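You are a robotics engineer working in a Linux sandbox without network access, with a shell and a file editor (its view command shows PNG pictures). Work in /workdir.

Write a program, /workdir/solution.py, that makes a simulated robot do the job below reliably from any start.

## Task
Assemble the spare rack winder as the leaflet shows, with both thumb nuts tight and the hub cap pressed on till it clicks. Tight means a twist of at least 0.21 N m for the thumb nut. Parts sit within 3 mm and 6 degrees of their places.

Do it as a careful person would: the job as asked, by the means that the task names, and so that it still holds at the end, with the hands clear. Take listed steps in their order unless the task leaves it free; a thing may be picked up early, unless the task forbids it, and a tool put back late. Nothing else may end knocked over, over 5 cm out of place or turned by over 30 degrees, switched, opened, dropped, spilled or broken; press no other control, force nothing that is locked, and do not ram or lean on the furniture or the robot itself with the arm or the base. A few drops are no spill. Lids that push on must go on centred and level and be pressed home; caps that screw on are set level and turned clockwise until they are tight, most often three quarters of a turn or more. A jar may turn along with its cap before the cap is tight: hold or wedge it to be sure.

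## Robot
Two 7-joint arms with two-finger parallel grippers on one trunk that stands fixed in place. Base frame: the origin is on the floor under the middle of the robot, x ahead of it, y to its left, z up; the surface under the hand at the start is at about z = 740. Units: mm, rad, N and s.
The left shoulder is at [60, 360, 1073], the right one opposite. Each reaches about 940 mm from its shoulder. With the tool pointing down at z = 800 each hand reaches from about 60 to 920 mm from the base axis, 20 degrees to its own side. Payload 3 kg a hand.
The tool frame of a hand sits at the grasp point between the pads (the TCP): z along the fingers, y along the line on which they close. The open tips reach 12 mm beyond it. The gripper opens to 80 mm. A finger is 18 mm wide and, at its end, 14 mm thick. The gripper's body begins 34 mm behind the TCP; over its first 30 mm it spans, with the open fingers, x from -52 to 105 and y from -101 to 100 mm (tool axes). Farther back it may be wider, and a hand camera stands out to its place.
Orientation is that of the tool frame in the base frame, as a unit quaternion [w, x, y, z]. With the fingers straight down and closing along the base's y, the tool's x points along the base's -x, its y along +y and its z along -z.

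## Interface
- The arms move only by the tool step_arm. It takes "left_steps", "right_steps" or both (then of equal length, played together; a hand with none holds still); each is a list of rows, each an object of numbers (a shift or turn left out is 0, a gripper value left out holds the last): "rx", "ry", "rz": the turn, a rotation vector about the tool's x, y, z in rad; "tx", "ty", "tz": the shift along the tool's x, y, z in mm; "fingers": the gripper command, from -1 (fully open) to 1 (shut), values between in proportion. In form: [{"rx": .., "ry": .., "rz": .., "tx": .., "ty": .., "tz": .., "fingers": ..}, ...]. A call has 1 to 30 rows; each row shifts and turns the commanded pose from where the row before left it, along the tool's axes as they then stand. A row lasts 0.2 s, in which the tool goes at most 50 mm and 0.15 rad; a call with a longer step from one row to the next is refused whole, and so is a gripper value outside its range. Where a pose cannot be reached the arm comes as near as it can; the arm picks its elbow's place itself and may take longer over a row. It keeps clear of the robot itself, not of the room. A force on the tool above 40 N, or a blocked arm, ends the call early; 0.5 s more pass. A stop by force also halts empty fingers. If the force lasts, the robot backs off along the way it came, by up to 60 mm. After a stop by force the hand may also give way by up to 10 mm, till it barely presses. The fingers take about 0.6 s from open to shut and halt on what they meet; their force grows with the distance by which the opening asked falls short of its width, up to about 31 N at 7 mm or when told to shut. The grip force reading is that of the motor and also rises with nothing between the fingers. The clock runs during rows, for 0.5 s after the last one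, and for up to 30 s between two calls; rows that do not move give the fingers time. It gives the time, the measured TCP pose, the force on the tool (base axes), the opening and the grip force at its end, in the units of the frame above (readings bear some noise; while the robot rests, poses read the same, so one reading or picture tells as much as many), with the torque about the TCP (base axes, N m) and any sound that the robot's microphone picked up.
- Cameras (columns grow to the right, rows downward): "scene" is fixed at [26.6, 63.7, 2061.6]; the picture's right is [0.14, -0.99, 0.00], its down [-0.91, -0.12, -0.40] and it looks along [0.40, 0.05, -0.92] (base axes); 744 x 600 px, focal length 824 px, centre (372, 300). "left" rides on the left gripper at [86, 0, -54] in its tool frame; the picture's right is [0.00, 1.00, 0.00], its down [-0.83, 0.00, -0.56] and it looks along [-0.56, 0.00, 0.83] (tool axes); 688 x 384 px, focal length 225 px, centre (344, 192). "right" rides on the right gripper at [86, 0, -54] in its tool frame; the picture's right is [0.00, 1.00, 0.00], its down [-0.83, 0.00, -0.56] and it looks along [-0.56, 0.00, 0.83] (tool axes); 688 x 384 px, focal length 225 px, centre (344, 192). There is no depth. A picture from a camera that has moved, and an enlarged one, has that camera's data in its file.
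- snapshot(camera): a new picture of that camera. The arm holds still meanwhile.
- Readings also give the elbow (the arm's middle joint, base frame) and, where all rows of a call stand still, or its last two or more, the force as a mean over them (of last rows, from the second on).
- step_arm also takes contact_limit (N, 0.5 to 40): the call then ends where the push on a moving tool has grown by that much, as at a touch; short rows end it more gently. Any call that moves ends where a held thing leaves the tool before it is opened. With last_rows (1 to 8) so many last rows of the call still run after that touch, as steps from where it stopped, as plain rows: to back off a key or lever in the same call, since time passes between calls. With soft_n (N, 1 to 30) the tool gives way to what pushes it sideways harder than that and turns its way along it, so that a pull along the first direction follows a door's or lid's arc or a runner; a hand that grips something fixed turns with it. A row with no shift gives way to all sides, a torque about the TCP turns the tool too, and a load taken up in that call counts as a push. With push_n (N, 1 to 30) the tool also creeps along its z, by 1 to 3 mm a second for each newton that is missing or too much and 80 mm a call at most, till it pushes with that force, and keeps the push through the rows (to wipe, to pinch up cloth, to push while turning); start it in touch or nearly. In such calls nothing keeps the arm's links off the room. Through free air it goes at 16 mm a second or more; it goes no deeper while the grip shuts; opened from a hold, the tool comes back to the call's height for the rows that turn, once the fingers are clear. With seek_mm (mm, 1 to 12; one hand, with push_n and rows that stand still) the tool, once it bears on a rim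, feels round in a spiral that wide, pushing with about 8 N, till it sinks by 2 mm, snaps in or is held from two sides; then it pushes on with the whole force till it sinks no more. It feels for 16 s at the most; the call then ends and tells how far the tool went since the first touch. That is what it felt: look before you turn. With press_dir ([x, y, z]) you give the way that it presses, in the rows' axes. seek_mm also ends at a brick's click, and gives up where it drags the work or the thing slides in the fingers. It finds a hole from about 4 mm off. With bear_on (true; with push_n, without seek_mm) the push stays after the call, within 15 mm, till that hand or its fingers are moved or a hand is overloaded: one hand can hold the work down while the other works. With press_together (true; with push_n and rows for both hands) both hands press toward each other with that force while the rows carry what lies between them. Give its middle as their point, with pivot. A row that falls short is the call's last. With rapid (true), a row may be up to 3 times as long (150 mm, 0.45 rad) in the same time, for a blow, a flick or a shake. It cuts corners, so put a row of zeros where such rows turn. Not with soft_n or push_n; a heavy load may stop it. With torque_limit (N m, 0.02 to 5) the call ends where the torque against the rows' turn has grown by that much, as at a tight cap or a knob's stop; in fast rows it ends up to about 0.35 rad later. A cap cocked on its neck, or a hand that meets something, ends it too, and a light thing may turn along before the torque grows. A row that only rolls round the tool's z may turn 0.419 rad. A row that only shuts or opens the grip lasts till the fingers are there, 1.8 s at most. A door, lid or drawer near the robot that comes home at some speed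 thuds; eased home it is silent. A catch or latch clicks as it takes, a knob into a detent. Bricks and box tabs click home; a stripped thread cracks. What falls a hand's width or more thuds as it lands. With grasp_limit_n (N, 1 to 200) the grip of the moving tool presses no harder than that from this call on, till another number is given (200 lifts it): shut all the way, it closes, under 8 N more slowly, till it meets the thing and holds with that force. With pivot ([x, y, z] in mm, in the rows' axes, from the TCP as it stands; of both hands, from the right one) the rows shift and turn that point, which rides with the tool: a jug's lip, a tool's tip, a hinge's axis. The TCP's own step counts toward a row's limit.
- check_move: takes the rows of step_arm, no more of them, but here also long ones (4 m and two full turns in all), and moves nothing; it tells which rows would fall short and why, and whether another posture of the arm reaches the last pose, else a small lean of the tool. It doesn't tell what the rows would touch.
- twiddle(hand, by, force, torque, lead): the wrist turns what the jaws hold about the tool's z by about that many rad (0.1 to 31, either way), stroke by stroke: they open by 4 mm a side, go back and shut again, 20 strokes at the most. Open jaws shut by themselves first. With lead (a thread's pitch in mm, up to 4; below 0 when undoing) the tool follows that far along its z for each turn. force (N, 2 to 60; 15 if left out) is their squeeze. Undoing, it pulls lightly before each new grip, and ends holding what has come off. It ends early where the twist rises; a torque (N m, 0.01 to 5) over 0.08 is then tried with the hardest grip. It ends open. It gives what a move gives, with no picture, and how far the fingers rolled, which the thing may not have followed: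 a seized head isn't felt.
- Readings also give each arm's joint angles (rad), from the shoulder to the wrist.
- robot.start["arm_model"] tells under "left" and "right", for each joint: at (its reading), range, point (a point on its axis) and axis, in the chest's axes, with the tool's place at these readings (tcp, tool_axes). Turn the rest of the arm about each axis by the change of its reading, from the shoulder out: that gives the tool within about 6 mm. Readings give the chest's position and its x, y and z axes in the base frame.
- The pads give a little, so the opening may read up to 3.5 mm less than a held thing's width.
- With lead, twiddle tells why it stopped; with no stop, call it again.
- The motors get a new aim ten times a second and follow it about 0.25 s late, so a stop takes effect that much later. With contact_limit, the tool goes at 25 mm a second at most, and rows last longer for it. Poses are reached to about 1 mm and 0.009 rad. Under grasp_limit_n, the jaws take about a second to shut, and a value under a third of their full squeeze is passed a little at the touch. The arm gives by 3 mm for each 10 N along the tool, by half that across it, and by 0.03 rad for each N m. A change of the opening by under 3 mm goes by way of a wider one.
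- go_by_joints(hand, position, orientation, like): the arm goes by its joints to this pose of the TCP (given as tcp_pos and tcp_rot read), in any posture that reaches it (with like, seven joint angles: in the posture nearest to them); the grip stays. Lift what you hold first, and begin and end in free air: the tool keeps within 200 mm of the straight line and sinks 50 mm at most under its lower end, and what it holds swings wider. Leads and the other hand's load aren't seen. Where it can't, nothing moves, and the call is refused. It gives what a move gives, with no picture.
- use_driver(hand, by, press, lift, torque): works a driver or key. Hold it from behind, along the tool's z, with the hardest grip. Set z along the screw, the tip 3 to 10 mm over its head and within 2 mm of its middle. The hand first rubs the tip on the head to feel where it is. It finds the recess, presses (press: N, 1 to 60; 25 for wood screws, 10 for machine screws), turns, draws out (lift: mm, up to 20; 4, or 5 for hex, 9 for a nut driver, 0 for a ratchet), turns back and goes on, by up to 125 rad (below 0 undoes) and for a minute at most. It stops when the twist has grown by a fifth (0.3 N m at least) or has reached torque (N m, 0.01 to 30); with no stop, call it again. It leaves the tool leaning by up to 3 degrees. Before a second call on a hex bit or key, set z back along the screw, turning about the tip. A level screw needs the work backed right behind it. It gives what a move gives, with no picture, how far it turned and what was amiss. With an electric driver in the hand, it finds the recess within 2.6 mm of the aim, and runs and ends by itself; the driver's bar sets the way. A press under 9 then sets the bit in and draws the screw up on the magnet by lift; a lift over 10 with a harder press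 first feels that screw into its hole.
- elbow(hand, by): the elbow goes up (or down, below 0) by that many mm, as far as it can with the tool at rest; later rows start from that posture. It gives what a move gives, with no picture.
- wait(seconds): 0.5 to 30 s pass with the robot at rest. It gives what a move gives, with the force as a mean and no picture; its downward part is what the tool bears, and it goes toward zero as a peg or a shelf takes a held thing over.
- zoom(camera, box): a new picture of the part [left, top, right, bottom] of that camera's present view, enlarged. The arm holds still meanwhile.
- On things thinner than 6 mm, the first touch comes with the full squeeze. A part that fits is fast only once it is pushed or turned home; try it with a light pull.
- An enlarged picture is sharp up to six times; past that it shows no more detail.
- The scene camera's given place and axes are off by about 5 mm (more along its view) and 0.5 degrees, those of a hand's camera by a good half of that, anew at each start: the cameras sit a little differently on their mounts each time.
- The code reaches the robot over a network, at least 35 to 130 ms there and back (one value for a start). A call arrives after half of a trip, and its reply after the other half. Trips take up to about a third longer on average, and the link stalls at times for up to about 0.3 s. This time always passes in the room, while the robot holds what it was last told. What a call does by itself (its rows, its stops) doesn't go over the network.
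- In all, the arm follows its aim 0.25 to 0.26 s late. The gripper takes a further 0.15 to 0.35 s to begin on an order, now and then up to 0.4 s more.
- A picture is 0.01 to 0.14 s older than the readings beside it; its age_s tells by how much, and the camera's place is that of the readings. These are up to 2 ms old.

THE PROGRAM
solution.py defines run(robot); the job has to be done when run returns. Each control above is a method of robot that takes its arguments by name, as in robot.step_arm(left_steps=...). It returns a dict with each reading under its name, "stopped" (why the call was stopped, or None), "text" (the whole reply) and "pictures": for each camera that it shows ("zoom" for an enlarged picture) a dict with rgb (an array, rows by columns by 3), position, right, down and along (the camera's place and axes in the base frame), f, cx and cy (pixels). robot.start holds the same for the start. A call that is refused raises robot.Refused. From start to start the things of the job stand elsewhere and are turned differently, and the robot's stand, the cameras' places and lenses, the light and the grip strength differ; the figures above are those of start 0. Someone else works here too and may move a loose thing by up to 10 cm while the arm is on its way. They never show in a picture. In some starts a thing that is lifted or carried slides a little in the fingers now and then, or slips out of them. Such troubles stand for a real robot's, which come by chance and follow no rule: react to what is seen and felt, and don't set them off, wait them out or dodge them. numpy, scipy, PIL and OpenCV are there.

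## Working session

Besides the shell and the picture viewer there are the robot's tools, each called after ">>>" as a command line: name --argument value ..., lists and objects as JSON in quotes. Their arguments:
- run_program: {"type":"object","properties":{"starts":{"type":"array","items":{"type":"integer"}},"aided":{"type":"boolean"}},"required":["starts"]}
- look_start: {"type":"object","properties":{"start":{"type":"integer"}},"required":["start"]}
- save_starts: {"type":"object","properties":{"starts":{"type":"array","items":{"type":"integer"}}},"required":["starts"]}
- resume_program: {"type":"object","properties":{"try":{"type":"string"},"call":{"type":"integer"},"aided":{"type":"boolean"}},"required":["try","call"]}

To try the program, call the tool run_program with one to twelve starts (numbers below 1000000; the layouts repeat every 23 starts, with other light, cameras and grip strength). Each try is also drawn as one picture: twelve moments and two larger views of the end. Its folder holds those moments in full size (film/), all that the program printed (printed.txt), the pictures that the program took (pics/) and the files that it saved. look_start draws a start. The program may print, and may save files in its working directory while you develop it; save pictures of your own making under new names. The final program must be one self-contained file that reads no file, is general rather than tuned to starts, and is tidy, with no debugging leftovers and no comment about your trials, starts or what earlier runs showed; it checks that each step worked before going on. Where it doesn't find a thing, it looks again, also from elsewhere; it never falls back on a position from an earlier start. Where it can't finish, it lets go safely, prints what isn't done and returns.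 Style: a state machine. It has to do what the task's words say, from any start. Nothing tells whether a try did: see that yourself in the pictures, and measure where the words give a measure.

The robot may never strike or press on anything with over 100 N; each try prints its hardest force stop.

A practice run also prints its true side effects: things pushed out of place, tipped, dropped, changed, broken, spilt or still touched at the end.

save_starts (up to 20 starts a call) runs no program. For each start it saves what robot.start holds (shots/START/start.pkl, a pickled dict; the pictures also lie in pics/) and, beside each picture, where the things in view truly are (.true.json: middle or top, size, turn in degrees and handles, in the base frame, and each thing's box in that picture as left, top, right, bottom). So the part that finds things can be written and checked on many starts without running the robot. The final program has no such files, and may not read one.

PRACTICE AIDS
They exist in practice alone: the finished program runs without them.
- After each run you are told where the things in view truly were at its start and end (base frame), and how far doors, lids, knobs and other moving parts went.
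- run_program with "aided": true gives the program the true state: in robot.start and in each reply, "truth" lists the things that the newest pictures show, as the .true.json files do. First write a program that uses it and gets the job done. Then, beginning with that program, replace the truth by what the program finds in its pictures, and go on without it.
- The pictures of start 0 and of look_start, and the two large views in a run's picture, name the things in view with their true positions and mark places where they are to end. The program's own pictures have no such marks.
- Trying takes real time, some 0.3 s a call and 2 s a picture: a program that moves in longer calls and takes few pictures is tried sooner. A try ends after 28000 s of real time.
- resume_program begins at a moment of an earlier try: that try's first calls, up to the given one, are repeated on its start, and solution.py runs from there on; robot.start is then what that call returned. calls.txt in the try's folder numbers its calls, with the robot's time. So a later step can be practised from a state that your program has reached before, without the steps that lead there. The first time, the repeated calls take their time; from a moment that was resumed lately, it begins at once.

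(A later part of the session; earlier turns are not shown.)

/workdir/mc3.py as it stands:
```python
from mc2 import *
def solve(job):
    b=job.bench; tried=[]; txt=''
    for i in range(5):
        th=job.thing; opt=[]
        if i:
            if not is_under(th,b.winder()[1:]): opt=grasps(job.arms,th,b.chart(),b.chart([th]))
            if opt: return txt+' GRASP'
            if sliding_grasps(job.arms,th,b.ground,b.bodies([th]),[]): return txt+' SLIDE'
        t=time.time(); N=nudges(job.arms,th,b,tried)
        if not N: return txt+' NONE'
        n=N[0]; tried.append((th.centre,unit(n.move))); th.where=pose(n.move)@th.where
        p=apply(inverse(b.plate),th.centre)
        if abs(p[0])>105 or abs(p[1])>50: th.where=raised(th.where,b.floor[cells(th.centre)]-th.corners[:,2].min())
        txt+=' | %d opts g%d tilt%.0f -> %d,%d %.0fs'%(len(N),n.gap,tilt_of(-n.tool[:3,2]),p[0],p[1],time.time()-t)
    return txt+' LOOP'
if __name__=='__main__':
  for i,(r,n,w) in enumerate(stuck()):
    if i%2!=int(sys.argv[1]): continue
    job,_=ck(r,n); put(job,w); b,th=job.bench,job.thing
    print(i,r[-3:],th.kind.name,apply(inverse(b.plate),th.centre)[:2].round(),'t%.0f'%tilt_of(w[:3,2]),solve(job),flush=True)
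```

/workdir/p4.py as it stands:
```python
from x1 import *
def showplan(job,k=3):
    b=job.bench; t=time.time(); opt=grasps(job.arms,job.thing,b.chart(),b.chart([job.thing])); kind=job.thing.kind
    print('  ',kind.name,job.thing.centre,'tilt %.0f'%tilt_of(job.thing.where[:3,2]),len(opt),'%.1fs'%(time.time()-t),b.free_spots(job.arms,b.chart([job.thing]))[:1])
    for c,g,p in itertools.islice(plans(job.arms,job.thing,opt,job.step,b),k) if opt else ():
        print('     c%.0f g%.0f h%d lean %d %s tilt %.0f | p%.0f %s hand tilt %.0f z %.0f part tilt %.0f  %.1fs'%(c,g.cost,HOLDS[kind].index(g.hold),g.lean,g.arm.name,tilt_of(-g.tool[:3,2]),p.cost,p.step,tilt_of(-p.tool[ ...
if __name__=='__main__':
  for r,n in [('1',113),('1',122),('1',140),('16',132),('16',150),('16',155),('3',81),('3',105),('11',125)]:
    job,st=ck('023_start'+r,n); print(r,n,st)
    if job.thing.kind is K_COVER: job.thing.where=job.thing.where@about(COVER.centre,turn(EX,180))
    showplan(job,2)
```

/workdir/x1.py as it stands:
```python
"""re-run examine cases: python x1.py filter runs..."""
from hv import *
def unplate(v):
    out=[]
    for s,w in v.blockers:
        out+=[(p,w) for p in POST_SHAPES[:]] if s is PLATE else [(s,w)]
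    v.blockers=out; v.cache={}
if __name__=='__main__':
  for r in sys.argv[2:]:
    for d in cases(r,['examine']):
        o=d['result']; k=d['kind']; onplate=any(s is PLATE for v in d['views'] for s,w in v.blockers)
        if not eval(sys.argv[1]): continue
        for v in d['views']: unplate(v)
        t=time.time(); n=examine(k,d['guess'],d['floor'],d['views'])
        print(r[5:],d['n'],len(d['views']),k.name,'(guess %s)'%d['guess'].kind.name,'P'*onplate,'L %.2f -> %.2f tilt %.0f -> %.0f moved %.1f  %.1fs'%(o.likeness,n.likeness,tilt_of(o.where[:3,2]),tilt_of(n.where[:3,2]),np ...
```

View /workdir/v/m345.png

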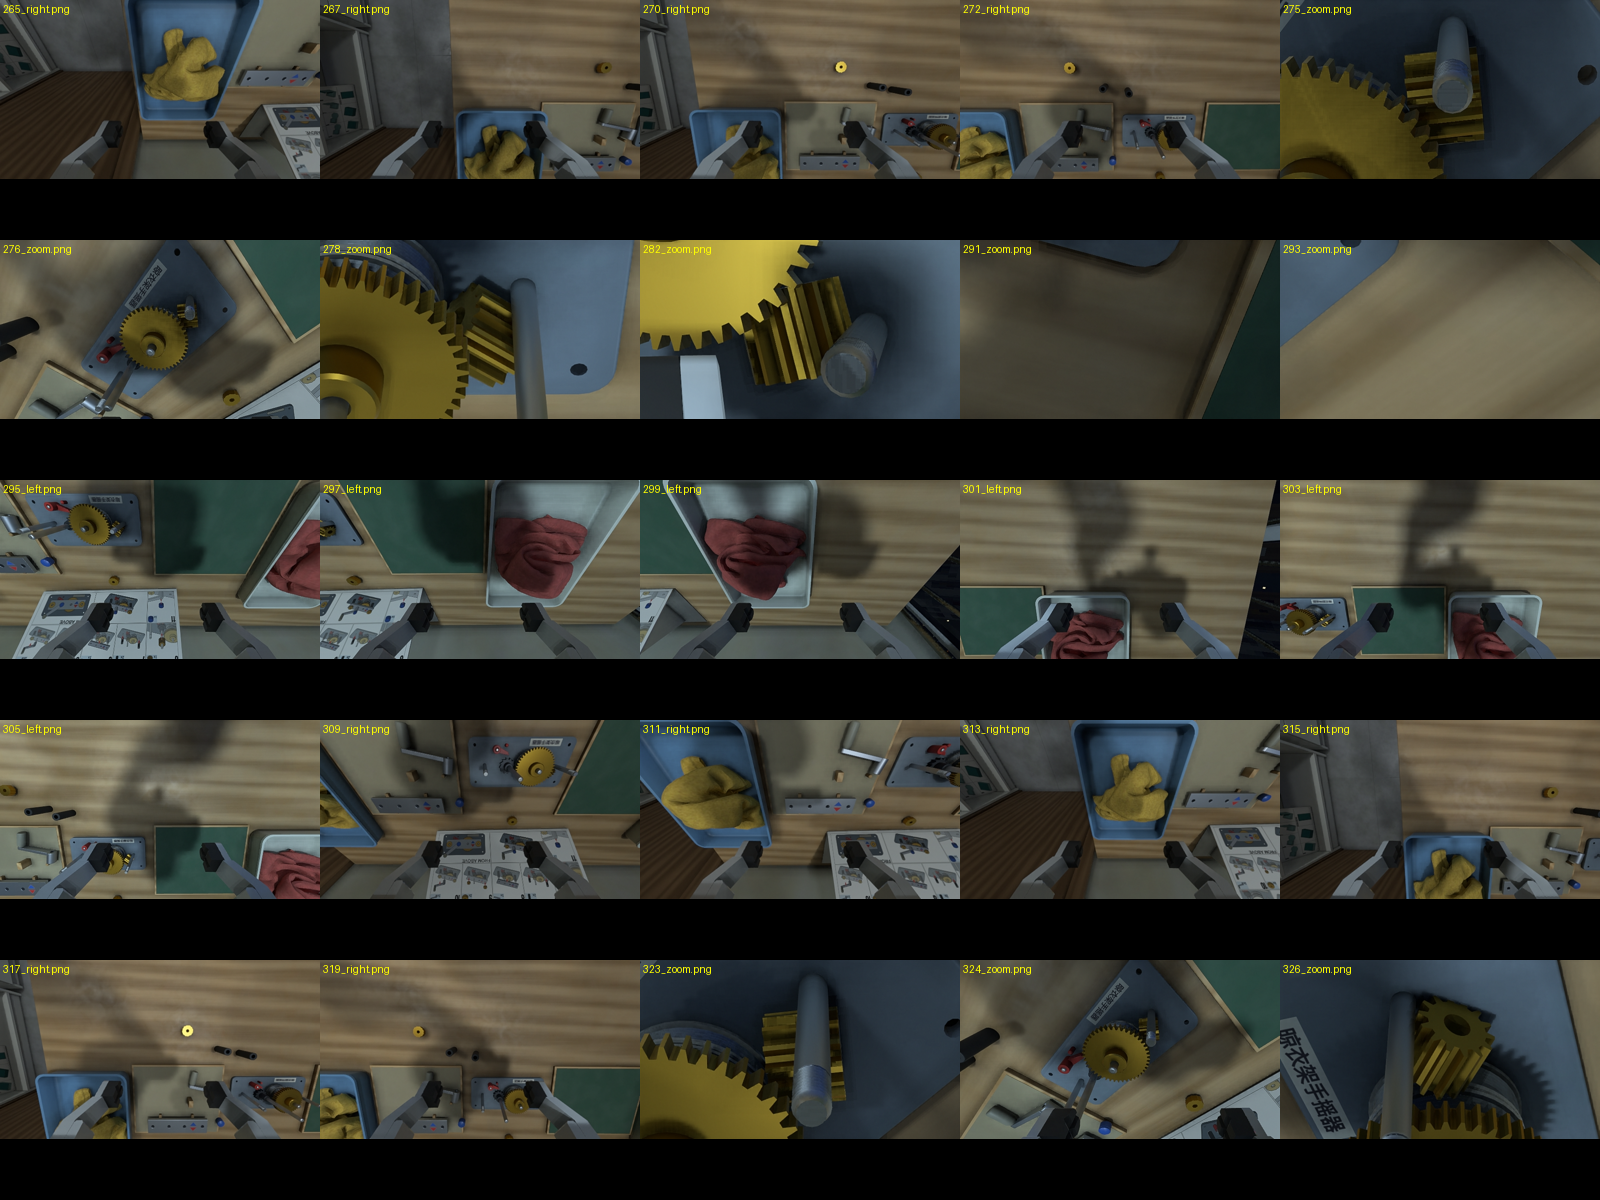

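```bash
cd /workdir && grep -n "^def \|^class \|^    def " solution.py | sed -n 1,400p | awk -F: '{printf "%s:%s; ", $1, $2}' | sed 's/    def //g; s/def //g' | cut -c1-12000
```

```text
26:unit(v); 30:pose(position=(0, 0, 0), rotation=None); 38:from_rotvec(v); 42:to_rotvec(rotation); 46:turn(axis, degrees); 50:shift(x=0.0, y=0.0, z=0.0); 54:inverse(p); 58:apply(p, points); 62:angle_between(a, b); 66:heading(v); 70:wrap(degrees, period=360.0); 74:swing(a, b); 82:about(point, rotation); 87:turn_between(a, b); 92:turns(axis, angles); 96:by_cost(option); 100:lattice(*axes); 104:hand_down(position, yaw=0.0, pitch=0.0); 113:polar(radii, degrees, centre=(0, 0)); 118:circle(radius, centre=(0, 0), count=36); 122:toothed(count, profile); 128:oblong(x0, x1, y0, y1, radius=0.0); 136:at_height(outline, z); 140:class Solid; 143:__init__(self, *rings, core=None); 149:edges(self); 160:prism(outline, z0, z1, core=None); 164:lathe(*profile, centre=(0, 0)); 168:rod(radius, z0, z1, centre=(0, 0)); 172:class Shape; 175:__init__(self, solids, marks=(), spacing=1.2); 202:hides(self, points, eye); 214:visible(self, eye, most=2000); 235:box(x0, x1, y0, y1, z0, z1); 239:bore(radius, height, x=0.0); 243:wheel(teeth, profile, height); 278:hand_parts(tool, opening); 289:sample(image, uv); 298:camera_pose(picture); 310:class Camera; 313:__init__(self, link, name, carrier); 319:snapshot(self, carrier, blockers); 322:zoom(self, carrier, shape, where, margin, bodies=()); 334:learn_wood(self, views); 346:class View; 349:__init__(self, picture, camera, tool, blockers=()); 356:pose(self); 360:eye(self); 363:project(self, points); 367:scale(self, point); 371:shows(self, points, margin=2); 379:colours(self, blur=0.7); 387:silhouette(self, things); 396:materials(self); 407:grain(self, blur); 420:trace(shape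, where, view, most=600); 432:find_edges(view, uv, normals, reach); 449:edge_equations(shape, where, view, reach); 464:moved(where, step, pivot); 469:fit(shape, where, views, reaches, freedom=np.eye(6), doubt=np.inf, pivot=None); 489:calibrate(shape, where, views, reaches); 509:doubled(normals); 514:agreement(shape, where, views, blur=0.8); 525:best_of(scored, count); 530:best_shift(shape, where, views, shifts, blur); 554:cells(points); 560:cell_middles(rows, columns); 564:out_of_reach(); 569:disc(radius); 574:level_to_picture(view, z); 582:on_level(view, label, z); 588:class Scan; 591:__init__(self, views); 607:label(view, surface); 617:slice(self, z); 620:find_boards(self); 633:carve(self); 648:share(self, materials); 655:footprint(shape, where, margin=0); 666:resting(tilts, sides=(0,), step=30); 672:class Kind; 680:__init__(self, name, shape, colours, rests=None, reversible=False, teeth=0, plain=None, span=10, stoop=0,; 711:colour_match(kind, where, views); 727:class Thing; 730:__init__(self, kind, where, likeness=0.0, examined=False); 734:centre(self); 738:corners(self); 742:body(self); 745:matches(self, other); 754:lies_in(self, mask); 760:judge(kind, where, views); 764:likeliest(things); 768:search(shape, rotations, spot, views, span, count); 781:spots(kind, scan, taken); 796:nearest_views(views, point, count); 801:best_fit(kind, starts, views); 805:sightings(kind, rotations, scan, taken); 818:recognise(wanted, scan, taken, known); 822:consider(thing, least); 850:sharpen(kind, where, views, **limits); 861:appraise(kind, where, views); 866:evidence(kind, where, views); 872:refine(kind, starts, views); 874:best(poses); 884:swung(kind, where, views); 894:slid(kind, where, views); 906:by_its_marks(thing, views); 910:shown(where); 918:examine(kind, guess, floor, views);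 944:slab(outline, half_width, spacing); 965:finger_points(opening); 970:carried(tools, points); 975:raised(tools, heights); 981:stamp(heights, solid, where); 993:class Chart; 996:__init__(self, ground, bodies); 1003:depths(self, points, margin); 1007:overlap(self, points, margin); 1010:under_fingers(self, tools, fingers, margins); 1013:under_hand(self, arm, tools, margins); 1017:lift(self, arm, tools, fingers, margins); 1021:crowding(self, arm, tools, fingers); 1025:hides(self, point, radius, eyes); 1032:class Cavern(Chart); 1035:__init__(self, ground, bodies); 1047:depths(self, points, margin); 1052:class Bench; 1055:__init__(self); 1061:winder(self, without=()); 1065:bodies(self, without=()); 1068:screens(self, thing); 1072:chart(self, without=(), more=()); 1076:neighbours(self, point, radius); 1081:adopt(self, scan); 1087:clear(self, shape, where, margin); 1091:free_spots(self, arms, chart); 1112:class Trouble(Exception); 1116:class Stuck(Trouble); 1120:class Link; 1123:__init__(self, robot); 1126:call(self, control, **arguments); 1140:fingers_row(opening); 1144:rows_through(poses, stride, sweep=0.14); 1156:dot(a, b); 1160:tilt_of(axes); 1164:class Arm; 1167:__init__(self, link, name); 1176:read(self, reading); 1180:tool(self); 1184:opening(self); 1189:wrist_offset(self, tools); 1196:wrist(self, tools); 1200:stretch(self, tools); 1203:twist(self, tools); 1208:strain(self, tools); 1214:can_follow(self, poses); 1225:blend(self, start, goal, stride, sweep); 1236:outline(self, *openings); 1239:above(self, tool, chart, opening, least=0.0); 1243:route(self, start, goal, chart, opening); 1255:play(self, rows, **options); 1265:go(self, goal, stride=20, **options); 1268:rise(self, height); 1272:lower(self, depth, limit); 1276:travel(self, goal, chart, opening=None); 1291:is_off(self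, goal); 1294:settle(self, goal); 1306:grip(self, opening); 1309:bear_down(self, rows, force, **options); 1313:seek(self); 1317:drag(self, way, force); 1320:park(self, chart); 1324:is_wound(self); 1328:unwind(self); 1338:bodies(self); 1341:snapshot(self, others=()); 1344:look(self, shape, where, margin, others=()); 1347:viewpoint(self, point, radius, chart, slant, earlier=(), apart=35); 1371:class Step; 1377:__init__(self, kind, post, seat, spin=None, gates=None); 1383:__str__(self); 1386:offset(self, plate, where); 1390:preference(self, plate, thing); 1394:bodies(self, plate); 1399:class Errand; 1402:__init__(self, thing); 1405:__str__(self); 1408:offset(self, plate, where); 1411:preference(self, plate, thing); 1414:bodies(self, plate); 1428:class Hold; 1435:__init__(self, width, span, at, depth, avoid=(), frame=np.eye(4), square=False, most_lean=180, firm=True,; 1468:approaches(frame, hold); 1480:purchase(hold, tools); 1487:fouls(kind, where, hold, tool, opening); 1495:kinship(grasp, other); 1502:grasps(arms, thing, chart, around, shunned=(), least_purchase=4); 1527:sliding_grasps(arms, thing, ground, bodies, shunned); 1543:turning_grasps(arms, step, sweep, bench, shunned); 1559:hardship(arms, thing, bench, without=(), more=()); 1565:is_under(thing, bodies); 1571:release_opening(hold); 1575:is_hooked(grasp, kind); 1580:mountings(grasp, step, plate, chart); 1602:at_rest(kind, part); 1611:attitudes(kind); 1618:unrest(grasp, kind); 1635:set_downs(grasp, kind, spots, chart); 1657:distinct(options, sector); 1665:plans(arms, thing, options, step, bench); 1689:leeway(thing, direction, cavern); 1697:shoves(thing, direction, tips); 1719:drags(thing, direction, tips); 1735:pushes(arm, thing, direction, room, charts); 1741:barred(tools); 1744:rating(nudge); 1768:nudges(arms, thing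, bench, tried); 1792:lying_flat(where); 1796:straightened(thing, slack); 1804:follow_plate(where, views, span=5); 1815:is_hidden(shape, where, view); 1821:follow_loose(thing, view); 1832:follow_held(kind, grasp, view); 1839:own_axis(where); 1842:settled(start); 1848:merit(where); 1864:follow_mounted(step, plate, views); 1877:bearing_points(kind, where); 1883:perched(kind, bench, views, refuted); 1917:class Job; 1920:__init__(self, robot); 1934:begin_step(self); 1940:step(self); 1943:run(self, state=State.FIND_PLATE); 1956:perform(self, state); 1966:use(self, arm); 1978:arms_in_turn(self); 1982:handier_arm(self, point); 1985:handiest(self, options); 1990:snapshot_from(self, tool, held=()); 1998:view_of(self, body, margin, slant, earlier=(), others=(), apart=35); 2006:watch_plate(self, others=()); 2016:watch_held(self); 2025:carry_as(self, held); 2029:glance(self); 2033:hover(self, tool, opening); 2038:come_down(self, tool, limit); 2045:close_on(self, tool, grasp); 2060:push_along(self, nudge); 2073:slide_out(self); 2080:withdraw(self, opening); 2092:way(self, start, tool, opening, chart); 2096:run_errand(self, thing); 2104:movable_near(self, point); 2113:find_plate(self); 2129:calibrate(self); 2153:survey(self); 2179:relocate(self); 2202:choose(self); 2222:inspect(self); 2252:plan(self); 2275:make_room(self); 2304:grasp(self); 2327:carry(self); 2341:set_down(self); 2356:align(self); 2380:insert(self); 2417:press(self); 2429:release(self); 2433:check(self); 2465:adjust(self); 2494:over_nut(self, yaw); 2499:screw(self); 2534:watch_nut(self); 2543:tighten(self); 2557:advance(self); 2565:recover(self); 2587:let_go(self); 2597:finish(self); 2605:run(robot); 
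```

```bash
cd /workdir && sed -n 1686,1790p solution.py; sed -n 2058,2073p solution.py; sed -n 2222,2303p solution.py; sed -n 1030,1050p solution.py
```

```text
LONGEST_PUSH = 70


def leeway(thing, direction, cavern):
    """How far a thing can slide before it runs into something that it would not glance off."""
    lengths, swerves = np.arange(0, LONGEST_PUSH + 1, 5), np.outer((-4, 0, 4), np.cross(EZ, direction))
    points = apply(thing.where, thing.kind.plain.sample) + swerves[:, None] + lengths[:, None, None, None] * direction
    buried = np.clip(cavern.depths(points, 0) - 2, 0, 20).mean(2).min(1)
    return lengths[np.maximum.accumulate(buried) < buried[0] + 0.4][-1]


def shoves(thing, direction, tips):
    """(cost, gap, tool positions) to push a thing from behind, for hands with those tips.

    The fingers aim at the middle of what stands above their ends, and rather meet it with an edge than a corner.
    """
    axes = np.array([direction, np.cross(EZ, direction), EZ])
    points = (apply(thing.where, thing.kind.plain.points) - thing.centre) @ axes.T
    ahead, across, up = np.moveaxis(tips @ axes.T, -1, 0)
    bottom, top, lowest = points[:, 2].min(), points[:, 2].max(), up.min(1)
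    for height in np.arange(bottom + 3, top - 3.5, 3)[:7]:
        exposed, over = points[points[:, 2] > height - 1], up - lowest[:, None]
        edge = np.where(over <= min(top - height - 3, 8), across, np.nan)
        left, right = np.nanmax(edge, 1), np.nanmin(edge, 1)
        front = np.where(over <= top - height, ahead, -np.inf).max(1)
        for aside, gap in itertools.product((0, -6, 6), (5, 25)):
            middle = exposed[:, 1].mean() + aside
            apart = np.abs(exposed[:, 1] - middle)
            rear = exposed[apart < apart.min() + 14, 0].min()
            cost = 0.5 * (height - bottom + gap) + 2 * abs(aside) + 15 * (14 + abs(aside) - left + right).clip(0)
            yield cost, gap, np.column_stack([rear - front - gap, middle - (left + right) / 2, height - lowest]) @ axes


def drags(thing, direction, tips):
    """Likewise, to drag a thing by its top. That works well on a level face, and not at all on what would roll."""
    kind, axis = thing.kind, thing.where[:3, 2]
    points = apply(thing.where, kind.plain.points) - thing.centre
    level = kind.flat and abs(axis[2]) > 0.97
    rolls = kind.round and abs(axis[2]) < 0.97 and abs(axis @ np.cross(EZ, direction)) > 0.6 * abs(axis @ direction)
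    if level or not (rolls or kind.long):
        ends = np.array([tip[tip[:, 2] < tip[:, 2].min() + 1].mean(0) for tip in tips])
        crown = points[points[:, 2] > points[:, 2].max() - 1]
        offsets = (np.outer((0, -30, 30, -60, 60), thing.where[:3, 0]) if kind.long
                   else np.outer((0, 0.35), np.ptp(crown @ direction) * direction))
        for offset in offsets:
            spot = (crown.mean(0) * (EZ if level else 1) + offset) + 2.5 * EZ
            yield np.full(len(tips), (25 if level else 150) + np.linalg.norm(offset) / 2), 0, spot - ends


def pushes(arm, thing, direction, room, charts):
    """The best way for an arm to move a thing in a direction, as far as it can, as a list of one or none."""
    chart, around, cavern = charts
    hands, fingers, best = turn(EZ, heading(direction)) @ NUDGING_HANDS, finger_points(0), []
    hands = hands[(arm.strain(pose(thing.centre) @ hands) < np.inf) & (np.abs(hands[:, 2, 1]) < 0.45)]

    def barred(tools):
        return (around.under_fingers(tools, fingers, TIGHT) > 0) | (chart.under_hand(arm, tools, TIGHT) > 0)

    def rating(nudge):
        return nudge.cost + room - np.linalg.norm(nudge.move)

    options = [option for find in (shoves, drags) if len(hands)
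               for option in find(thing, direction, carried(hands, fingers))]
    for costs, gap, positions in sorted(options, key=lambda option: option[0].min()):
        tools = hands.copy()
        tools[:, :3, 3] = thing.centre + positions
        costs = costs + 30 * np.abs(tools[:, 2, 1]) + arm.strain(tools)
        for length in np.linspace(-gap, room, (gap + room) // 8 + 2):
            hopeful = costs < (rating(best[0]) - 5 if best else 250)
            tools, costs, way = tools[hopeful], costs[hopeful], (gap + length) * direction
            if not len(tools):
                break
            along = pose(way) @ tools
            costs[(cavern.lift(arm, along, fingers, TIGHT) > 0) | (arm.strain(along) == np.inf)] = np.inf
            usable = np.where(length < 14 or barred(tools if gap else along), np.inf, costs)
            k = usable.argmin()
            if usable[k] < np.inf:
                start, way = (along[k], -way) if barred(tools[k]) else (tools[k], way * (gap > 0))
                best = [min(best + [Nudge(usable[k], arm, start, way, gap, length * direction)], key=rating)]
    return best


def nudges(arms, thing, bench, tried):
    """Ways to push a thing to where it can be taken, or else toward the open, cheapest first.

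    `tried` are the places and directions of earlier pushes.
    """
    cavern, found = Cavern(bench.ground, bench.bodies([thing])), []
    charts = bench.chart(), bench.chart(without=[thing]), cavern
    aim = (bench.free_spots(arms, charts[0]) + [bench.plate[:3, 3] - 150 * EX])[0]
    clutter = cv2.GaussianBlur(cavern.grown[14] - TABLE, (0, 0), 30 / CELL)
    for direction in turns(EZ, heading(bench.plate[:3, 0]) + np.arange(0, 360, 30))[:, :3, 0]:
        room = leeway(thing, direction, cavern)
        stale = sum(way @ direction > 0.8 and np.linalg.norm(place - thing.centre) < 8 for place, way in tried)
        for nudge in [nudge for arm in arms if room >= 15 for nudge in pushes(arm, thing, direction, room, charts)]:
            there = Thing(thing.kind, pose(nudge.move) @ thing.where)
            cost = min(hardship(arms, there, bench, without=[thing]), 200 + 3 * (LONGEST_PUSH - room))
            cost += 3 * clutter[cells(there.centre)] + 0.4 * np.linalg.norm(there.centre - aim) + 80 * stale
            found.append(nudge._replace(cost=nudge.cost + cost))
    return sorted(found, key=by_cost)


# --------------------------------------------------------------------------
# Following known things by sight
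# --------------------------------------------------------------------------
        return False

    def push_along(self, nudge):
        """Pushes or drags the chosen thing, and tells by how much it should have moved."""
        arm = self.arm
        self.way_out = arm.tool
        touched = nudge.way.any() and arm.go(pose(nudge.way) @ arm.tool, stride=5, contact_limit=6)
        if nudge.gap:
            return max(np.linalg.norm((arm.tool - self.way_out)[:2, 3]) - nudge.gap, 0) * unit(nudge.move)
        if touched:
            return np.zeros(3)
        self.way_out = pose(nudge.move) @ arm.tool
        arm.drag(nudge.move, 6 if self.thing.kind.flat else 3)
        return nudge.move

    def slide_out(self):
    def inspect(self):
        """Looks closely at the chosen thing from two sides, or from three when in doubt."""
        bench, thing, guess, views = self.bench, self.thing, self.thing, []
        margin, among_posts = 30 if thing.kind.long else 16, thing.lies_in(footprint(PLATE, bench.plate, 10))
        self.handier_arm(thing.centre)
        for slant in (20, 45, 35):
            views.append(self.view_of(guess.body, margin, slant, views, bench.screens(thing)))
            if len(views) == 1 and among_posts and not self.watch_plate([thing.body]):
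                return State.RELOCATE
            if len(views) > 1:
                floor = max(bench.floor[cells(guess.centre)], among_posts * guess.corners[:, 2].min())
                seen = likeliest(examine(kind, guess, floor, views)
                                 for kind in LOOK_ALIKES.get(thing.kind, [thing.kind]))
                framed = np.linalg.norm(seen.centre - guess.centre) < margin
                if seen.likeness < 0.35 or seen.likeness > 0.7 and framed:
                    break
                guess = seen if seen.likeness > 0.45 else thing
        bench.loose.remove(thing)
        if seen.likeness < 0.5:
            print(f"The {thing.kind.name} is not where it seemed to be.")
            self.refuted.append(thing)
            return State.SURVEY
        self.thing = straightened(seen, 6)
        if seen.kind is self.step.kind and self.step.offset(bench.plate, self.thing.where) < 3:
            bench.mounted[self.step] = inverse(bench.plate) @ self.thing.where
            return State.CHECK
        bench.loose.append(self.thing)
        bench.clear(*self.thing.body, 10)
        return State.PLAN if seen.kind is self.step.kind else State.CHOOSE

    def plan(self):
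        """Finds the cheapest grasp and placing that the robot says it can reach."""
        bench, thing, options, failed = self.bench, self.thing, [], []
        if len(self.shunned) >= 3:
            return State.MAKE_ROOM
        chart = bench.chart()
        if not is_under(thing, bench.winder()[1:]):
            options = grasps(self.arms, thing, chart, bench.chart(without=[thing]), self.shunned)
        options = options or sliding_grasps(self.arms, thing, bench.ground, bench.bodies([thing]), self.shunned)
        for _, grasp, placing in plans(self.arms, thing, self.handiest(options), self.step, bench) if options else ():
            if len(failed) > 15:
                break
            if any(arm is grasp.arm and max(turn_between(a, grasp.tool), turn_between(b, placing.tool)) < 25
                   for arm, a, b in failed):
                continue
            arm = self.use(grasp.arm)
            if arm.can_follow(self.way(arm.tool, grasp.tool, grasp.opening, chart)
                              + self.way(grasp.tool, placing.tool, grasp.opening, chart)):
                self.grip, thing.where = grasp, grasp.tool @ grasp.held
                return State.GRASP
            failed.append((arm, grasp.tool, placing.tool))
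        return State.MAKE_ROOM

    def make_room(self):
        """For a part that can't be gripped: moves a loose neighbour away, or else pushes it with the shut fingers."""
        bench, thing, chart = self.bench, self.thing, self.bench.chart()
        self.shunned = []
        now = min(hardship(self.arms, thing, bench, [thing]), 200)
        for other in self.movable_near(thing.centre):
            if (hardship(self.arms, thing, bench, [thing, other]) < now - 40
                    and hardship(self.arms, straightened(other, 15), bench, [other]) < 150):
                return self.run_errand(other)
        for nudge in nudges(self.arms, thing, bench, self.pushed)[:8]:
            arm = self.use(nudge.arm)
            if arm.can_follow(self.way(arm.tool, nudge.tool, 0, chart) + [pose(nudge.way) @ nudge.tool]):
                break
        else:
            bench.clear(*thing.body, 25)
            raise Stuck(f"there is no way to take the {thing.kind.name}")
        self.hover(nudge.tool, 0)
        view = self.glance()
        gone = follow_loose(thing, view).likeness < 0.15 and not is_hidden(*thing.body, view)
        if gone and self.visits[State.MAKE_ROOM] % 3:
            print(f"The {thing.kind.name} does not show under the hand.")
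            return State.INSPECT
        print(f"The {thing.kind.name} is pushed to where it can be gripped.")
        self.pushed.append((thing.centre, unit(nudge.move)))
        if self.come_down(nudge.tool, 4):
            thing.where = pose(self.push_along(nudge)) @ thing.where
        self.withdraw(0)
        return State.INSPECT



class Cavern(Chart):
    """A chart that also knows the room under overhanging solids, from where the way up is not free."""

    def __init__(self, ground, bodies):
        super().__init__(ground, bodies)
        floor, undersides = ground.copy(), np.full(MAP_SIZE, -2 * TABLE, np.float32)
        for shape, where in bodies:
            for solid in shape.solids:
                if apply(where, solid.corners)[:, 2].min() < TABLE + 25:
                    stamp(floor, solid, where)
                else:
                    stamp(undersides, solid, np.diag([1, 1, -1, 1]) @ where)
        self.floors = {margin: cv2.dilate(floor, disc(margin)) for margin in self.grown}
        self.ceiling = -cv2.dilate(undersides, disc(4)) - 3

    def depths(self, points, margin):
        at, z = cells(points), points[..., 2]
        return np.where(z < self.ceiling[at], self.floors[margin][at], self.grown[margin][at]) - z
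```

```bash
cd /workdir && cat mc4.py | head -70; echo ------; cat q5.py | head -50
```

```text
from mc3 import *
L=[8,10,11,13,14,15,28,30,31,33,34,35,36]
for i,(r,n,w) in enumerate(stuck()):
    if i not in L[int(sys.argv[1])::2]: continue
    job,_=ck(r,n); put(job,w); b,th=job.bench,job.thing
    p=apply(inverse(b.plate),th.centre)
    b.mounted[CRANK_STEP]=CRANK_STEP.place@turn(EZ,-40+(-55 if p[1]>0 else 130))
    print(i,r[-3:],th.kind.name,p[:2].round(),'t%.0f'%tilt_of(w[:3,2]),solve(job),flush=True)
------
from q4 import *
for r in sys.argv[1:]:
    if r in TRUE:
      kind,tr=TRUE[r]
      for n,job,views in list(data(r))[:3]:
        t=time.time(); T=perched(kind,job.bench,views,[]); print(r,n,'%.0fs'%(time.time()-t),['%.2f d%.0f'%(x.likeness,np.linalg.norm(x.centre-tr)) for x in T],flush=True)
    else:
      r,k=r.split(':'); n,job,views=list(data(r))[0]; t=time.time(); T=perched(globals()[k],job.bench,views,[]); print('neg',r,k,'%.0fs'%(time.time()-t),['%.2f %s'%(x.likeness,apply(inverse(job.bench.plate),x.centre).round()) for x in T],flush=True)
```

```bash
cd /workdir && cat mc3.py; echo -----; cat mc2.py | head -50; echo ----; cat mc.py | head -60; grep -n "NUDGING_HANDS =" -A3 solution.py; grep -n "^TIGHT\|^ROOMY" solution.py; sed -n 940,1029p solution.py; grep -n "small gear" runs/028_start299/log.txt runs/033_start299/log.txt | cut -c1-160 | head -20
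```

```text
from mc2 import *
def solve(job):
    b=job.bench; tried=[]; txt=''
    for i in range(5):
        th=job.thing; opt=[]
        if i:
            if not is_under(th,b.winder()[1:]): opt=grasps(job.arms,th,b.chart(),b.chart([th]))
            if opt: return txt+' GRASP'
            if sliding_grasps(job.arms,th,b.ground,b.bodies([th]),[]): return txt+' SLIDE'
        t=time.time(); N=nudges(job.arms,th,b,tried)
        if not N: return txt+' NONE'
        n=N[0]; tried.append((th.centre,unit(n.move))); th.where=pose(n.move)@th.where
        p=apply(inverse(b.plate),th.centre)
        if abs(p[0])>105 or abs(p[1])>50: th.where=raised(th.where,b.floor[cells(th.centre)]-th.corners[:,2].min())
        txt+=' | %d opts g%d tilt%.0f -> %d,%d %.0fs'%(len(N),n.gap,tilt_of(-n.tool[:3,2]),p[0],p[1],time.time()-t)
    return txt+' LOOP'
if __name__=='__main__':
  for i,(r,n,w) in enumerate(stuck()):
    if i%2!=int(sys.argv[1]): continue
    job,_=ck(r,n); put(job,w); b,th=job.bench,job.thing
    print(i,r[-3:],th.kind.name,apply(inverse(b.plate),th.centre)[:2].round(),'t%.0f'%tilt_of(w[:3,2]),solve(job),flush=True)
-----
from mc import *
def stuck():
    job,_=ck('028_start311',27); b=job.bench
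    # like start 313: tip toward the robot, boss top toward the axle
    w=b.plate@shift(-46,9,15)@turn(EZ,-90-20)@turn(EX,-90)@turn(EZ,8)
    yield '028_start311',27,w
    for f in sorted(glob.glob('mc_*.pkl')):
        for r,n,w,v in pickle.load(open(f,'rb')):
            if v=='NONE': yield r,n,w
if __name__=='__main__':
  for r,n,w in stuck():
    job,_=ck(r,n); put(job,w); b,th=job.bench,job.thing
    hands = np.array([swing(EZ, turn(EZ, side)[:3, :3] @ turn(EY, lean)[:3, 2]) @ hand_down((0, 0, 0), yaw) for lean in (0, 16, 28, 40, 50) for side in range(0, 360, 30 if lean else 360) for yaw in range(0, 360, 30)])
    hands=hands[np.abs(hands[:,2,1])<0.45]
    P=apply(w,th.kind.plain.sample)[::8]; P=P[P[:,2]>P[:,2].min()+3]; fingers=finger_points(0); res=[]
    for C in (Chart,Cavern):
      cav=C(b.ground,b.bodies([th])); cnt=0; L=set()
      for arm in job.arms:
        H=hands[arm.strain(pose(th.centre)@hands)<np.inf]
        for tip in lattice((-9,9),(-14,14),[12]):
            for p in P:
                T=H.copy(); T[:,:3,3]=p-H[:,:3,:3]@tip
                T=T[cav.under_fingers(T,fingers,TIGHT)<0]
                if len(T): ok=cav.under_hand(arm,T,TIGHT)<0; cnt+=ok.sum(); L|=set(tilt_of(-T[ok,:3,2]).round().astype(int).tolist())
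      res.append((int(cnt),sorted(L)))
    print(r[-3:],th.kind.name,apply(inverse(b.plate),th.centre).round(),'tilt %.0f'%tilt_of(w[:3,2]),res,flush=True)
----
"""python mc.py run N ck...: fallen parts on the winder; how often is there no option"""
from p4 import *
def rests(kind,rng):
    if kind is K_PAWL: R=[np.eye(4),turn(EX,90)@turn(EZ,-8),turn(EX,-90)@turn(EZ,8),turn(EX,90)@turn(EZ,-8),turn(EX,-90)@turn(EZ,8)]
    elif kind is K_CRANK: R=[turn(EX,90),turn(EX,-90)]
    elif kind is K_RATCHET: R=[np.eye(4),turn(EY,114)]
    elif kind is K_NUT: R=[np.eye(4),turn(EY,180),turn(EY,46),turn(EY,90)]
    elif kind.flat: R=[np.eye(4)]
    else: R=[np.eye(4),turn(EY,90),turn(EY,90)]
    return turn(EZ,rng.uniform(0,360))@R[rng.integers(len(R))]
def inside(p,bodies):
    for s,w in bodies:
        q=apply(inverse(w),p)
        if any(((q@so.planes[:,:3].T+so.planes[:,3]).max(1)<-0.3).any() for so in s.solids): return True
    return False
def fallen(job,rng):
    b=job.bench; kind=job.thing.kind; W=b.winder()
    while True:
        w=shift(rng.uniform(-105,105),rng.uniform(-65,65))@rests(kind,rng); c=apply(w,kind.shape.centre)
        z=8 if abs(c[1])<50 else 0
        w=b.plate@raised(w,z-apply(w,kind.shape.corners)[:,2].min())
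        if not inside(apply(w,kind.plain.points),W) and not inside(np.vstack([apply(x,s.points) for s,x in W]),[(kind.plain,w)]): return w
def put(job,w):
    b=job.bench; b.loose.remove(job.thing); job.thing=Thing(job.thing.kind,w); b.loose=[t for t in b.loose if np.linalg.norm((t.centre-job.thing.centre)[:2])>45]+[job.thing]
def verdict(job):
    b,th=job.bench,job.thing; opt=[]
    if not is_under(th,b.winder()[1:]): opt=grasps(job.arms,th,b.chart(),b.chart([th]))
    if opt: return 'grasp'
    if sliding_grasps(job.arms,th,b.ground,b.bodies([th]),[]): return 'slide'
    return 'nudge' if nudges(job.arms,th,b,[]) else 'NONE'
if __name__=='__main__':
  out=[]
  for n in sys.argv[3:]:
    job,_=ck(sys.argv[1],int(n)); rng=np.random.default_rng(int(n)); res=[]; t=time.time()
    for i in range(int(sys.argv[2])):
        w=fallen(job,rng); put(job,w); v=verdict(job); res.append(v); out.append((sys.argv[1],int(n),w,v))
        if v=='NONE': print('    ',apply(inverse(job.bench.plate),job.thing.centre).round(),'tilt %.0f'%tilt_of(w[:3,2]))
    print(job.step,{v:res.count(v) for v in set(res)},'%.0fs'%(time.time()-t),flush=True)
  pickle.dump(out,open('mc_%s.pkl'%sys.argv[1],'wb'))
1683:NUDGING_HANDS = np.array([swing(EZ, turn(EZ, side)[:3, :3] @ turn(EY, lean)[:3, 2]) @ hand_down((0, 0, 0), yaw)
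1684-                          for lean in (0, 16, 28, 40, 48) for side in range(0, 360, 30 if lean else 360)
1685-                          for yaw in range(0, 360, 30)])
1686-LONGEST_PUSH = 70
962:TIGHT, EASY, WIDE = (2, 1.5, 5, 4), (5, 2, 14, 10), (14, 15, 14, 15)
# --------------------------------------------------------------------------
# What is in the hand's way
# --------------------------------------------------------------------------

def slab(outline, half_width, spacing):
    """Points round an outline in x and z that is drawn out to both sides along y."""
    outline = np.array(outline, float)
    rim = [point for a, b in zip(outline, np.roll(outline, -1, 0))
           for point in np.linspace(a, b, int(np.ceil(np.linalg.norm(b - a) / spacing)), endpoint=False)]
    across = np.linspace(-half_width, half_width, int(np.ceil(2 * half_width / spacing)) + 1)
    return np.array([(x, y, z) for x, z in rim for y in across])


FINGER_POINTS = slab([(0, 12), (14, 12), (15, -10), (27, -27), (27, -34), (12, -34), (8, -12), (0, -10)], 9, 5)
HAND_POINTS = np.vstack(
    [slab([(19, -34), (25, -42), (31, -55), (31, -100), (-31, -100), (-31, -55), (-25, -42), (-19, -34)], 101, 10.2),
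     slab([(-52, -36), (-28, -36), (-28, -80), (-52, -80)], 14, 10),
     slab([(88, -43), (105, -68), (85, -82), (35, -112), (28, -100), (68, -56)], 15, 10)]
    + [at_height(circle(52, count=18), z) for z in range(-100, -271, -17)])
WRIST_POINTS = 62 * unit(lattice((-2, -1, 0, 1, 2), (-2, -1, 0, 1, 2), [-1]))

# Margins in mm: beside and under the fingers, then beside and under the rest of the hand.
TIGHT, EASY, WIDE = (2, 1.5, 5, 4), (5, 2, 14, 10), (14, 15, 14, 15)


def finger_points(opening):
    one = FINGER_POINTS[:, [1, 0, 2]] + (0, opening / 2, 0)
    return np.vstack([one, one * (1, -1, 1)])


def carried(tools, points):
    """Where points of the tool frame are for each of some tool poses."""
    return points @ tools[..., :3, :3].swapaxes(-1, -2) + tools[..., None, :3, 3]


def raised(tools, heights):
    out = np.array(tools)
    out[..., 2, 3] += heights
    return out


def stamp(heights, solid, where):
    """Raises the map to the upper surface of a solid."""
    rows, columns = cells(apply(where, solid.corners))
    patch = np.s_[rows.min():rows.max() + 1, columns.min():columns.max() + 1]
    normals = solid.planes[:, :3] @ where[:3, :3].T
    slope = np.where(np.abs(normals[:, 2]) < 1e-6, 1e-6, normals[:, 2])
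    outside = cell_middles(*np.mgrid[patch]) @ normals[:, :2].T + solid.planes[:, 3] - normals @ where[:3, 3]
    levels = -outside / slope
    top, bottom = levels[..., slope > 0].min(-1), levels[..., slope < 0].max(-1)
    heights[patch] = np.where(top >= bottom, np.maximum(heights[patch], top), heights[patch])


class Chart:
    """The height of everything on the bench. From a pose that clears it, the way straight up is free."""

    def __init__(self, ground, bodies):
        self.heights = ground.copy()
        for shape, where in bodies:
            for solid in shape.solids:
                stamp(self.heights, solid, where)
        self.grown = {margin: cv2.dilate(self.heights, disc(margin)) for margin in (0, 2, 5, 14)}

    def depths(self, points, margin):
        """How far each point lies under the surface."""
        return self.grown[margin][cells(points)] - points[..., 2]

    def overlap(self, points, margin):
        return self.depths(points, margin).max(-1)

    def under_fingers(self, tools, fingers, margins):
        return self.overlap(carried(tools, fingers), margins[0]) + margins[1]

    def under_hand(self, arm, tools, margins):
        hand = np.concatenate([carried(tools, HAND_POINTS), arm.wrist(tools)[..., None, :] + WRIST_POINTS], -2)
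        return self.overlap(hand, margins[2]) + margins[3]

    def lift(self, arm, tools, fingers, margins):
        """How far each tool pose must rise to keep the margins; `fingers` are points of the tool frame."""
        return np.maximum(self.under_fingers(tools, fingers, margins), self.under_hand(arm, tools, margins))

    def crowding(self, arm, tools, fingers):
        """A cost for tool poses that leave less room than is easy."""
        return np.clip(self.lift(arm, tools, fingers, EASY), 0, 15)

    def hides(self, point, radius, eyes):
        """For each eye, by how much things outside the radius stand above its line of sight to the point."""
        lines = point + np.linspace(0.05, 0.7, 50)[:, None] * (eyes - point)[:, None]
        beyond = np.linalg.norm((lines - point)[..., :2], axis=-1) > radius
        return np.maximum((self.grown[2][cells(lines)] - lines[..., 2]) * beyond, 0).max(1)
runs/028_start299/log.txt:122:54 CHOOSE [small gear on the shaft] call 183 t=301 real 432
runs/028_start299/log.txt:123:55 INSPECT [small gear on the shaft] call 183 t=301 real 433
runs/028_start299/log.txt:124:    examine p187 small gear [667.  339.  749.9] t[-0.3 -0. ] y6.8 off 1.5 L1.08 2.7s
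runs/028_start299/log.txt:126:56 PLAN [small gear on the shaft] call 187 t=307 real 449
runs/028_start299/log.txt:128:57 GRASP [small gear on the shaft] call 188 t=307 real 452
runs/028_start299/log.txt:131:58 CARRY [small gear on the shaft] call 194 t=320 real 463
runs/028_start299/log.txt:134:59 ALIGN [small gear on the shaft] call 197 t=324 real 470
runs/028_start299/log.txt:138:60 INSERT [small gear on the shaft] call 200 t=327 real 478
runs/028_start299/log.txt:140:61 RELEASE [small gear on the shaft] call 201 t=329 real 483
runs/028_start299/log.txt:141:62 CHECK [small gear on the shaft] call 203 t=333 real 487
runs/028_start299/log.txt:144:63 ADVANCE [small gear on the shaft] call 206 t=334 real 492
runs/028_start299/log.txt:145:  >> In place: small gear on the shaft.
runs/028_start299/log.txt:242:    examine p308 small gear [766.3  94.1 750.4] t89 y22.9 off 3.7 L0.49 2.3s
runs/028_start299/log.txt:307:    examine p423 small gear [ 432.7 -173.6  756.1] t95 y167.0 off 9.9 L0.45 2.2s
runs/033_start299/log.txt:149:59 CHOOSE [small gear on the shaft] call 209 t=357 real 531
runs/033_start299/log.txt:150:60 INSPECT [small gear on the shaft] call 209 t=357 real 532
runs/033_start299/log.txt:151:    examine p213 small gear [667.5 339.1 749. ] t[-0.3 -0.1] y6.7 off 1.0 L1.08 3.8s
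runs/033_start299/log.txt:153:61 PLAN [small gear on the shaft] call 213 t=363 real 552
runs/033_start299/log.txt:154:    LIES small gear tilt 0 at [-269.    48.7   19. ] plate [617.9  70.2]
runs/033_start299/log.txt:156:62 GRASP [small gear on the shaft] call 214 t=363 real 557
```

```bash
cd /workdir && export OMP_NUM_THREADS=1 && cat p4.py | head -30; cat q4.py | head -30; cat runs/034_start345/pics/323_zoom.json; sed -n 296,366p solution.py; sed -n 918,940p solution.py
```

```text
from x1 import *
def showplan(job,k=3):
    b=job.bench; t=time.time(); opt=grasps(job.arms,job.thing,b.chart(),b.chart([job.thing])); kind=job.thing.kind
    print('  ',kind.name,job.thing.centre,'tilt %.0f'%tilt_of(job.thing.where[:3,2]),len(opt),'%.1fs'%(time.time()-t),b.free_spots(job.arms,b.chart([job.thing]))[:1])
    for c,g,p in itertools.islice(plans(job.arms,job.thing,opt,job.step,b),k) if opt else ():
        print('     c%.0f g%.0f h%d lean %d %s tilt %.0f | p%.0f %s hand tilt %.0f z %.0f part tilt %.0f  %.1fs'%(c,g.cost,HOLDS[kind].index(g.hold),g.lean,g.arm.name,tilt_of(-g.tool[:3,2]),p.cost,p.step,tilt_of(-p.tool[:3,2]),p.tool[2,3],tilt_of((p.tool@g.held)[:3,2]),time.time()-t))
if __name__=='__main__':
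  for r,n in [('1',113),('1',122),('1',140),('16',132),('16',150),('16',155),('3',81),('3',105),('11',125)]:
    job,st=ck('023_start'+r,n); print(r,n,st)
    if job.thing.kind is K_COVER: job.thing.where=job.thing.where@about(COVER.centre,turn(EX,180))
    showplan(job,2)
from cs import *
import copy
TRUE={'299':(K_NUT,(603,34,811)),'301':(K_RATCHET,(621,14,760)),'305':(K_SMALL,(671,99,849)),'309':(K_SMALL,(697,53,798)),'311':(K_SMALL,(690,143,794))}
def data(r):
    run='032_start'+r
    for d in list(cases(run,['survey']))[-6:]:
        job,_=ck(run,d['n']); yield d['n'],job,d['views']
def core(kind,where):
    c=apply(where,kind.shape.centre); return c+(apply(where,kind.plain.sample)-c)*(0.75,0.75,1)
def perches(kind,bench,views):
    chart=Chart(bench.floor,bench.winder())
    places=apply(bench.plate,lattice(np.arange(-115,116,2.5),np.arange(-60,61,2.5),[0]))
    found=[]
    for rotation in sum(kind.rests,[]):
        start=pose(-apply(rotation,kind.shape.centre))@rotation
        spots=places+chart.overlap(places[:,None]+core(kind,start)[::3],0)[:,None]*EZ
        tiles=np.unique(spots//(50,50,20),axis=0,return_inverse=True)[1].ravel()
        for tile in range(tiles.max()+1):
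            own=spots[tiles==tile]; mid=own[len(own)//2]
            found.append(best_shift(kind.plain,pose(mid)@start,views,own-mid,1.4))
    return found,chart
if __name__=='__main__':
  for r in sys.argv[1:]:
    kind,tr=TRUE[r]
    for n,job,views in list(data(r))[:3]:
        t=time.time(); b=job.bench; V=nearest_views(views,b.plate[:3,3]+66*EZ,4)
        U=[copy.copy(v) for v in V]
        for u in U: u.blockers=u.blockers[:3]
        found,chart=perches(kind,b,U); t1=time.time()-t
        found.sort(key=lambda e:-e[0]); P=[w for _,w in found[:40]]
{"position": [567.2, 191.8, 934.7], "right": [0.7048, 0.7094, 0.0024], "down": [0.5851, -0.5831, 0.5637], "along": [0.4012, -0.3959, -0.826], "f": 1439.5, "cx": 392.0, "cy": 428.8, "age_s": 0.023}

def camera_pose(picture):
    axes = np.array([picture[k] for k in ("right", "down", "along")], float).T
    return pose(picture["position"], Rotation.from_matrix(axes).as_matrix())


# Materials by their two log colour ratios, less those of the wooden bench.
WOOD, BEIGE, GREEN, GOLD, RED, BLUE, GREY, STEEL, OTHER, DARK, UNSEEN, EDGE = range(12)
PALETTE = [(WOOD, 0, 0), (WOOD, 0, 0.06), (BEIGE, -0.115, -0.08), (GREEN, -0.46, -0.11), (GREEN, -0.36, -0.13),
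           (GOLD, 0.05, 0.45), (GOLD, -0.1, 0.35), (RED, 0.5, -0.15), (BLUE, -0.55, -0.78), (GREY, -0.17, -0.22),
           (GREY, -0.2, -0.3), (STEEL, -0.27, -0.35), (OTHER, -0.48, -0.48)]


class Camera:
    """A camera: its pose in the frame that carries it, its lens, and the colour it gives the bench."""

    def __init__(self, link, name, carrier):
        picture = link.now["pictures"][name]
        self.link, self.name, self.mount = link, name, inverse(carrier) @ camera_pose(picture)
        self.f, self.middle = picture["f"], np.array([picture["cx"], picture["cy"]], float)
        self.wood, self.calibrated = None, False

    def snapshot(self, carrier, blockers):
        return View(self.link.call("snapshot", camera=self.name)["pictures"][self.name], self, carrier, blockers)

    def zoom(self, carrier, shape, where, margin, bodies=()):
        """An enlarged view of a shape with a margin (mm) round it, among bodies that may hide it."""
        eye, points = carrier @ self.mount, apply(where, shape.sample)
        local = apply(inverse(eye), (points[:, None] + margin * np.vstack([np.eye(3), -np.eye(3)])).reshape(-1, 3))
        uv = self.middle + self.f * local[:, :2] / np.maximum(local[:, 2:], 20)
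        low = np.clip(uv.min(0), 0, 2 * self.middle - 30)
        high = np.clip(uv.max(0), low + 30, 2 * self.middle)
        reply = self.link.call("zoom", camera=self.name, box=np.r_[low, high].astype(int).tolist())
        blockers = [(body, at) for body, at in bodies if body in (FINGER, PALM)
                    or body.hides(apply(inverse(at), points), apply(inverse(at), eye[:3, 3])).any()]
        return View(reply["pictures"]["zoom"], self, carrier, blockers)

    def learn_wood(self, views):
        """Takes the commonest colour on the near half of the bench for that of its wood."""
        near = lattice(range(380, 580, 8), range(-450, 551, 8), [TABLE])
        self.wood = np.median(np.vstack([sample(view.colours(1.2), view.project(near))[view.shows(near)]
                                         for view in views]), 0)
        pixels = np.vstack([view.colours(1.2)[::4, ::4].reshape(-1, 3) for view in views])
        for _ in range(2):
            alike = pixels[np.abs(pixels - self.wood)[:, 1:].max(1) < 0.08]
            self.wood = np.median(alike, 0)
        self.wood = np.median(alike[alike[:, 0] > self.wood[0]], 0)


class View:
    """One picture. `blockers` are (shape, pose) pairs that may hide what is looked for."""

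    def __init__(self, picture, camera, tool, blockers=()):
        self.rgb, self.camera, self.tool = np.asarray(picture["rgb"]), camera, tool
        self.f, self.middle = picture["f"], np.array([picture["cx"], picture["cy"]], float)
        self.size = np.array(self.rgb.shape[1::-1])
        self.blockers, self.cache = list(blockers), {}

    @property
    def pose(self):
        return self.tool @ self.camera.mount

    @property
    def eye(self):
        return self.pose[:3, 3]

    def project(self, points):
        local = apply(inverse(self.pose), points)
        return self.middle + self.f * local[..., :2] / np.maximum(local[..., 2:], 1e-3)

def examine(kind, guess, floor, views):
    """The likeliest pose of the kind where close views show something like the guess."""
    spot = np.append(guess.centre[:2], floor)
    starts = [guess.where] if guess.kind is kind else []
    for rotations in kind.rests:
        starts += search(kind.plain, rotations, spot, views, 7.5, 5)
        if kind.teeth or kind.long:
            starts += search(kind.shape, rotations, spot, views, 25 if kind.long else 7.5, 3)
    things = [judge(kind, fit(kind.plain, where, views, (4, 3, 3, 2, 2, 1.2)), views) for where in starts]
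    unlike = []
    for thing in sorted(things, key=lambda thing: -thing.likeness):
        if not any(thing.matches(other) for other in unlike):
            unlike.append(thing)
    starts = [thing.where for thing in unlike[:8 if kind.teeth or kind.long else 5]]
    if kind is K_COVER:
        starts += slid(kind, starts[0], views)
    if kind.long and unlike[0].likeness < 0.9:
        starts += swung(kind, starts[0], views)
    thing = refine(kind, starts, views)
    return by_its_marks(thing, views) if kind in MARKS else thing


# --------------------------------------------------------------------------
```

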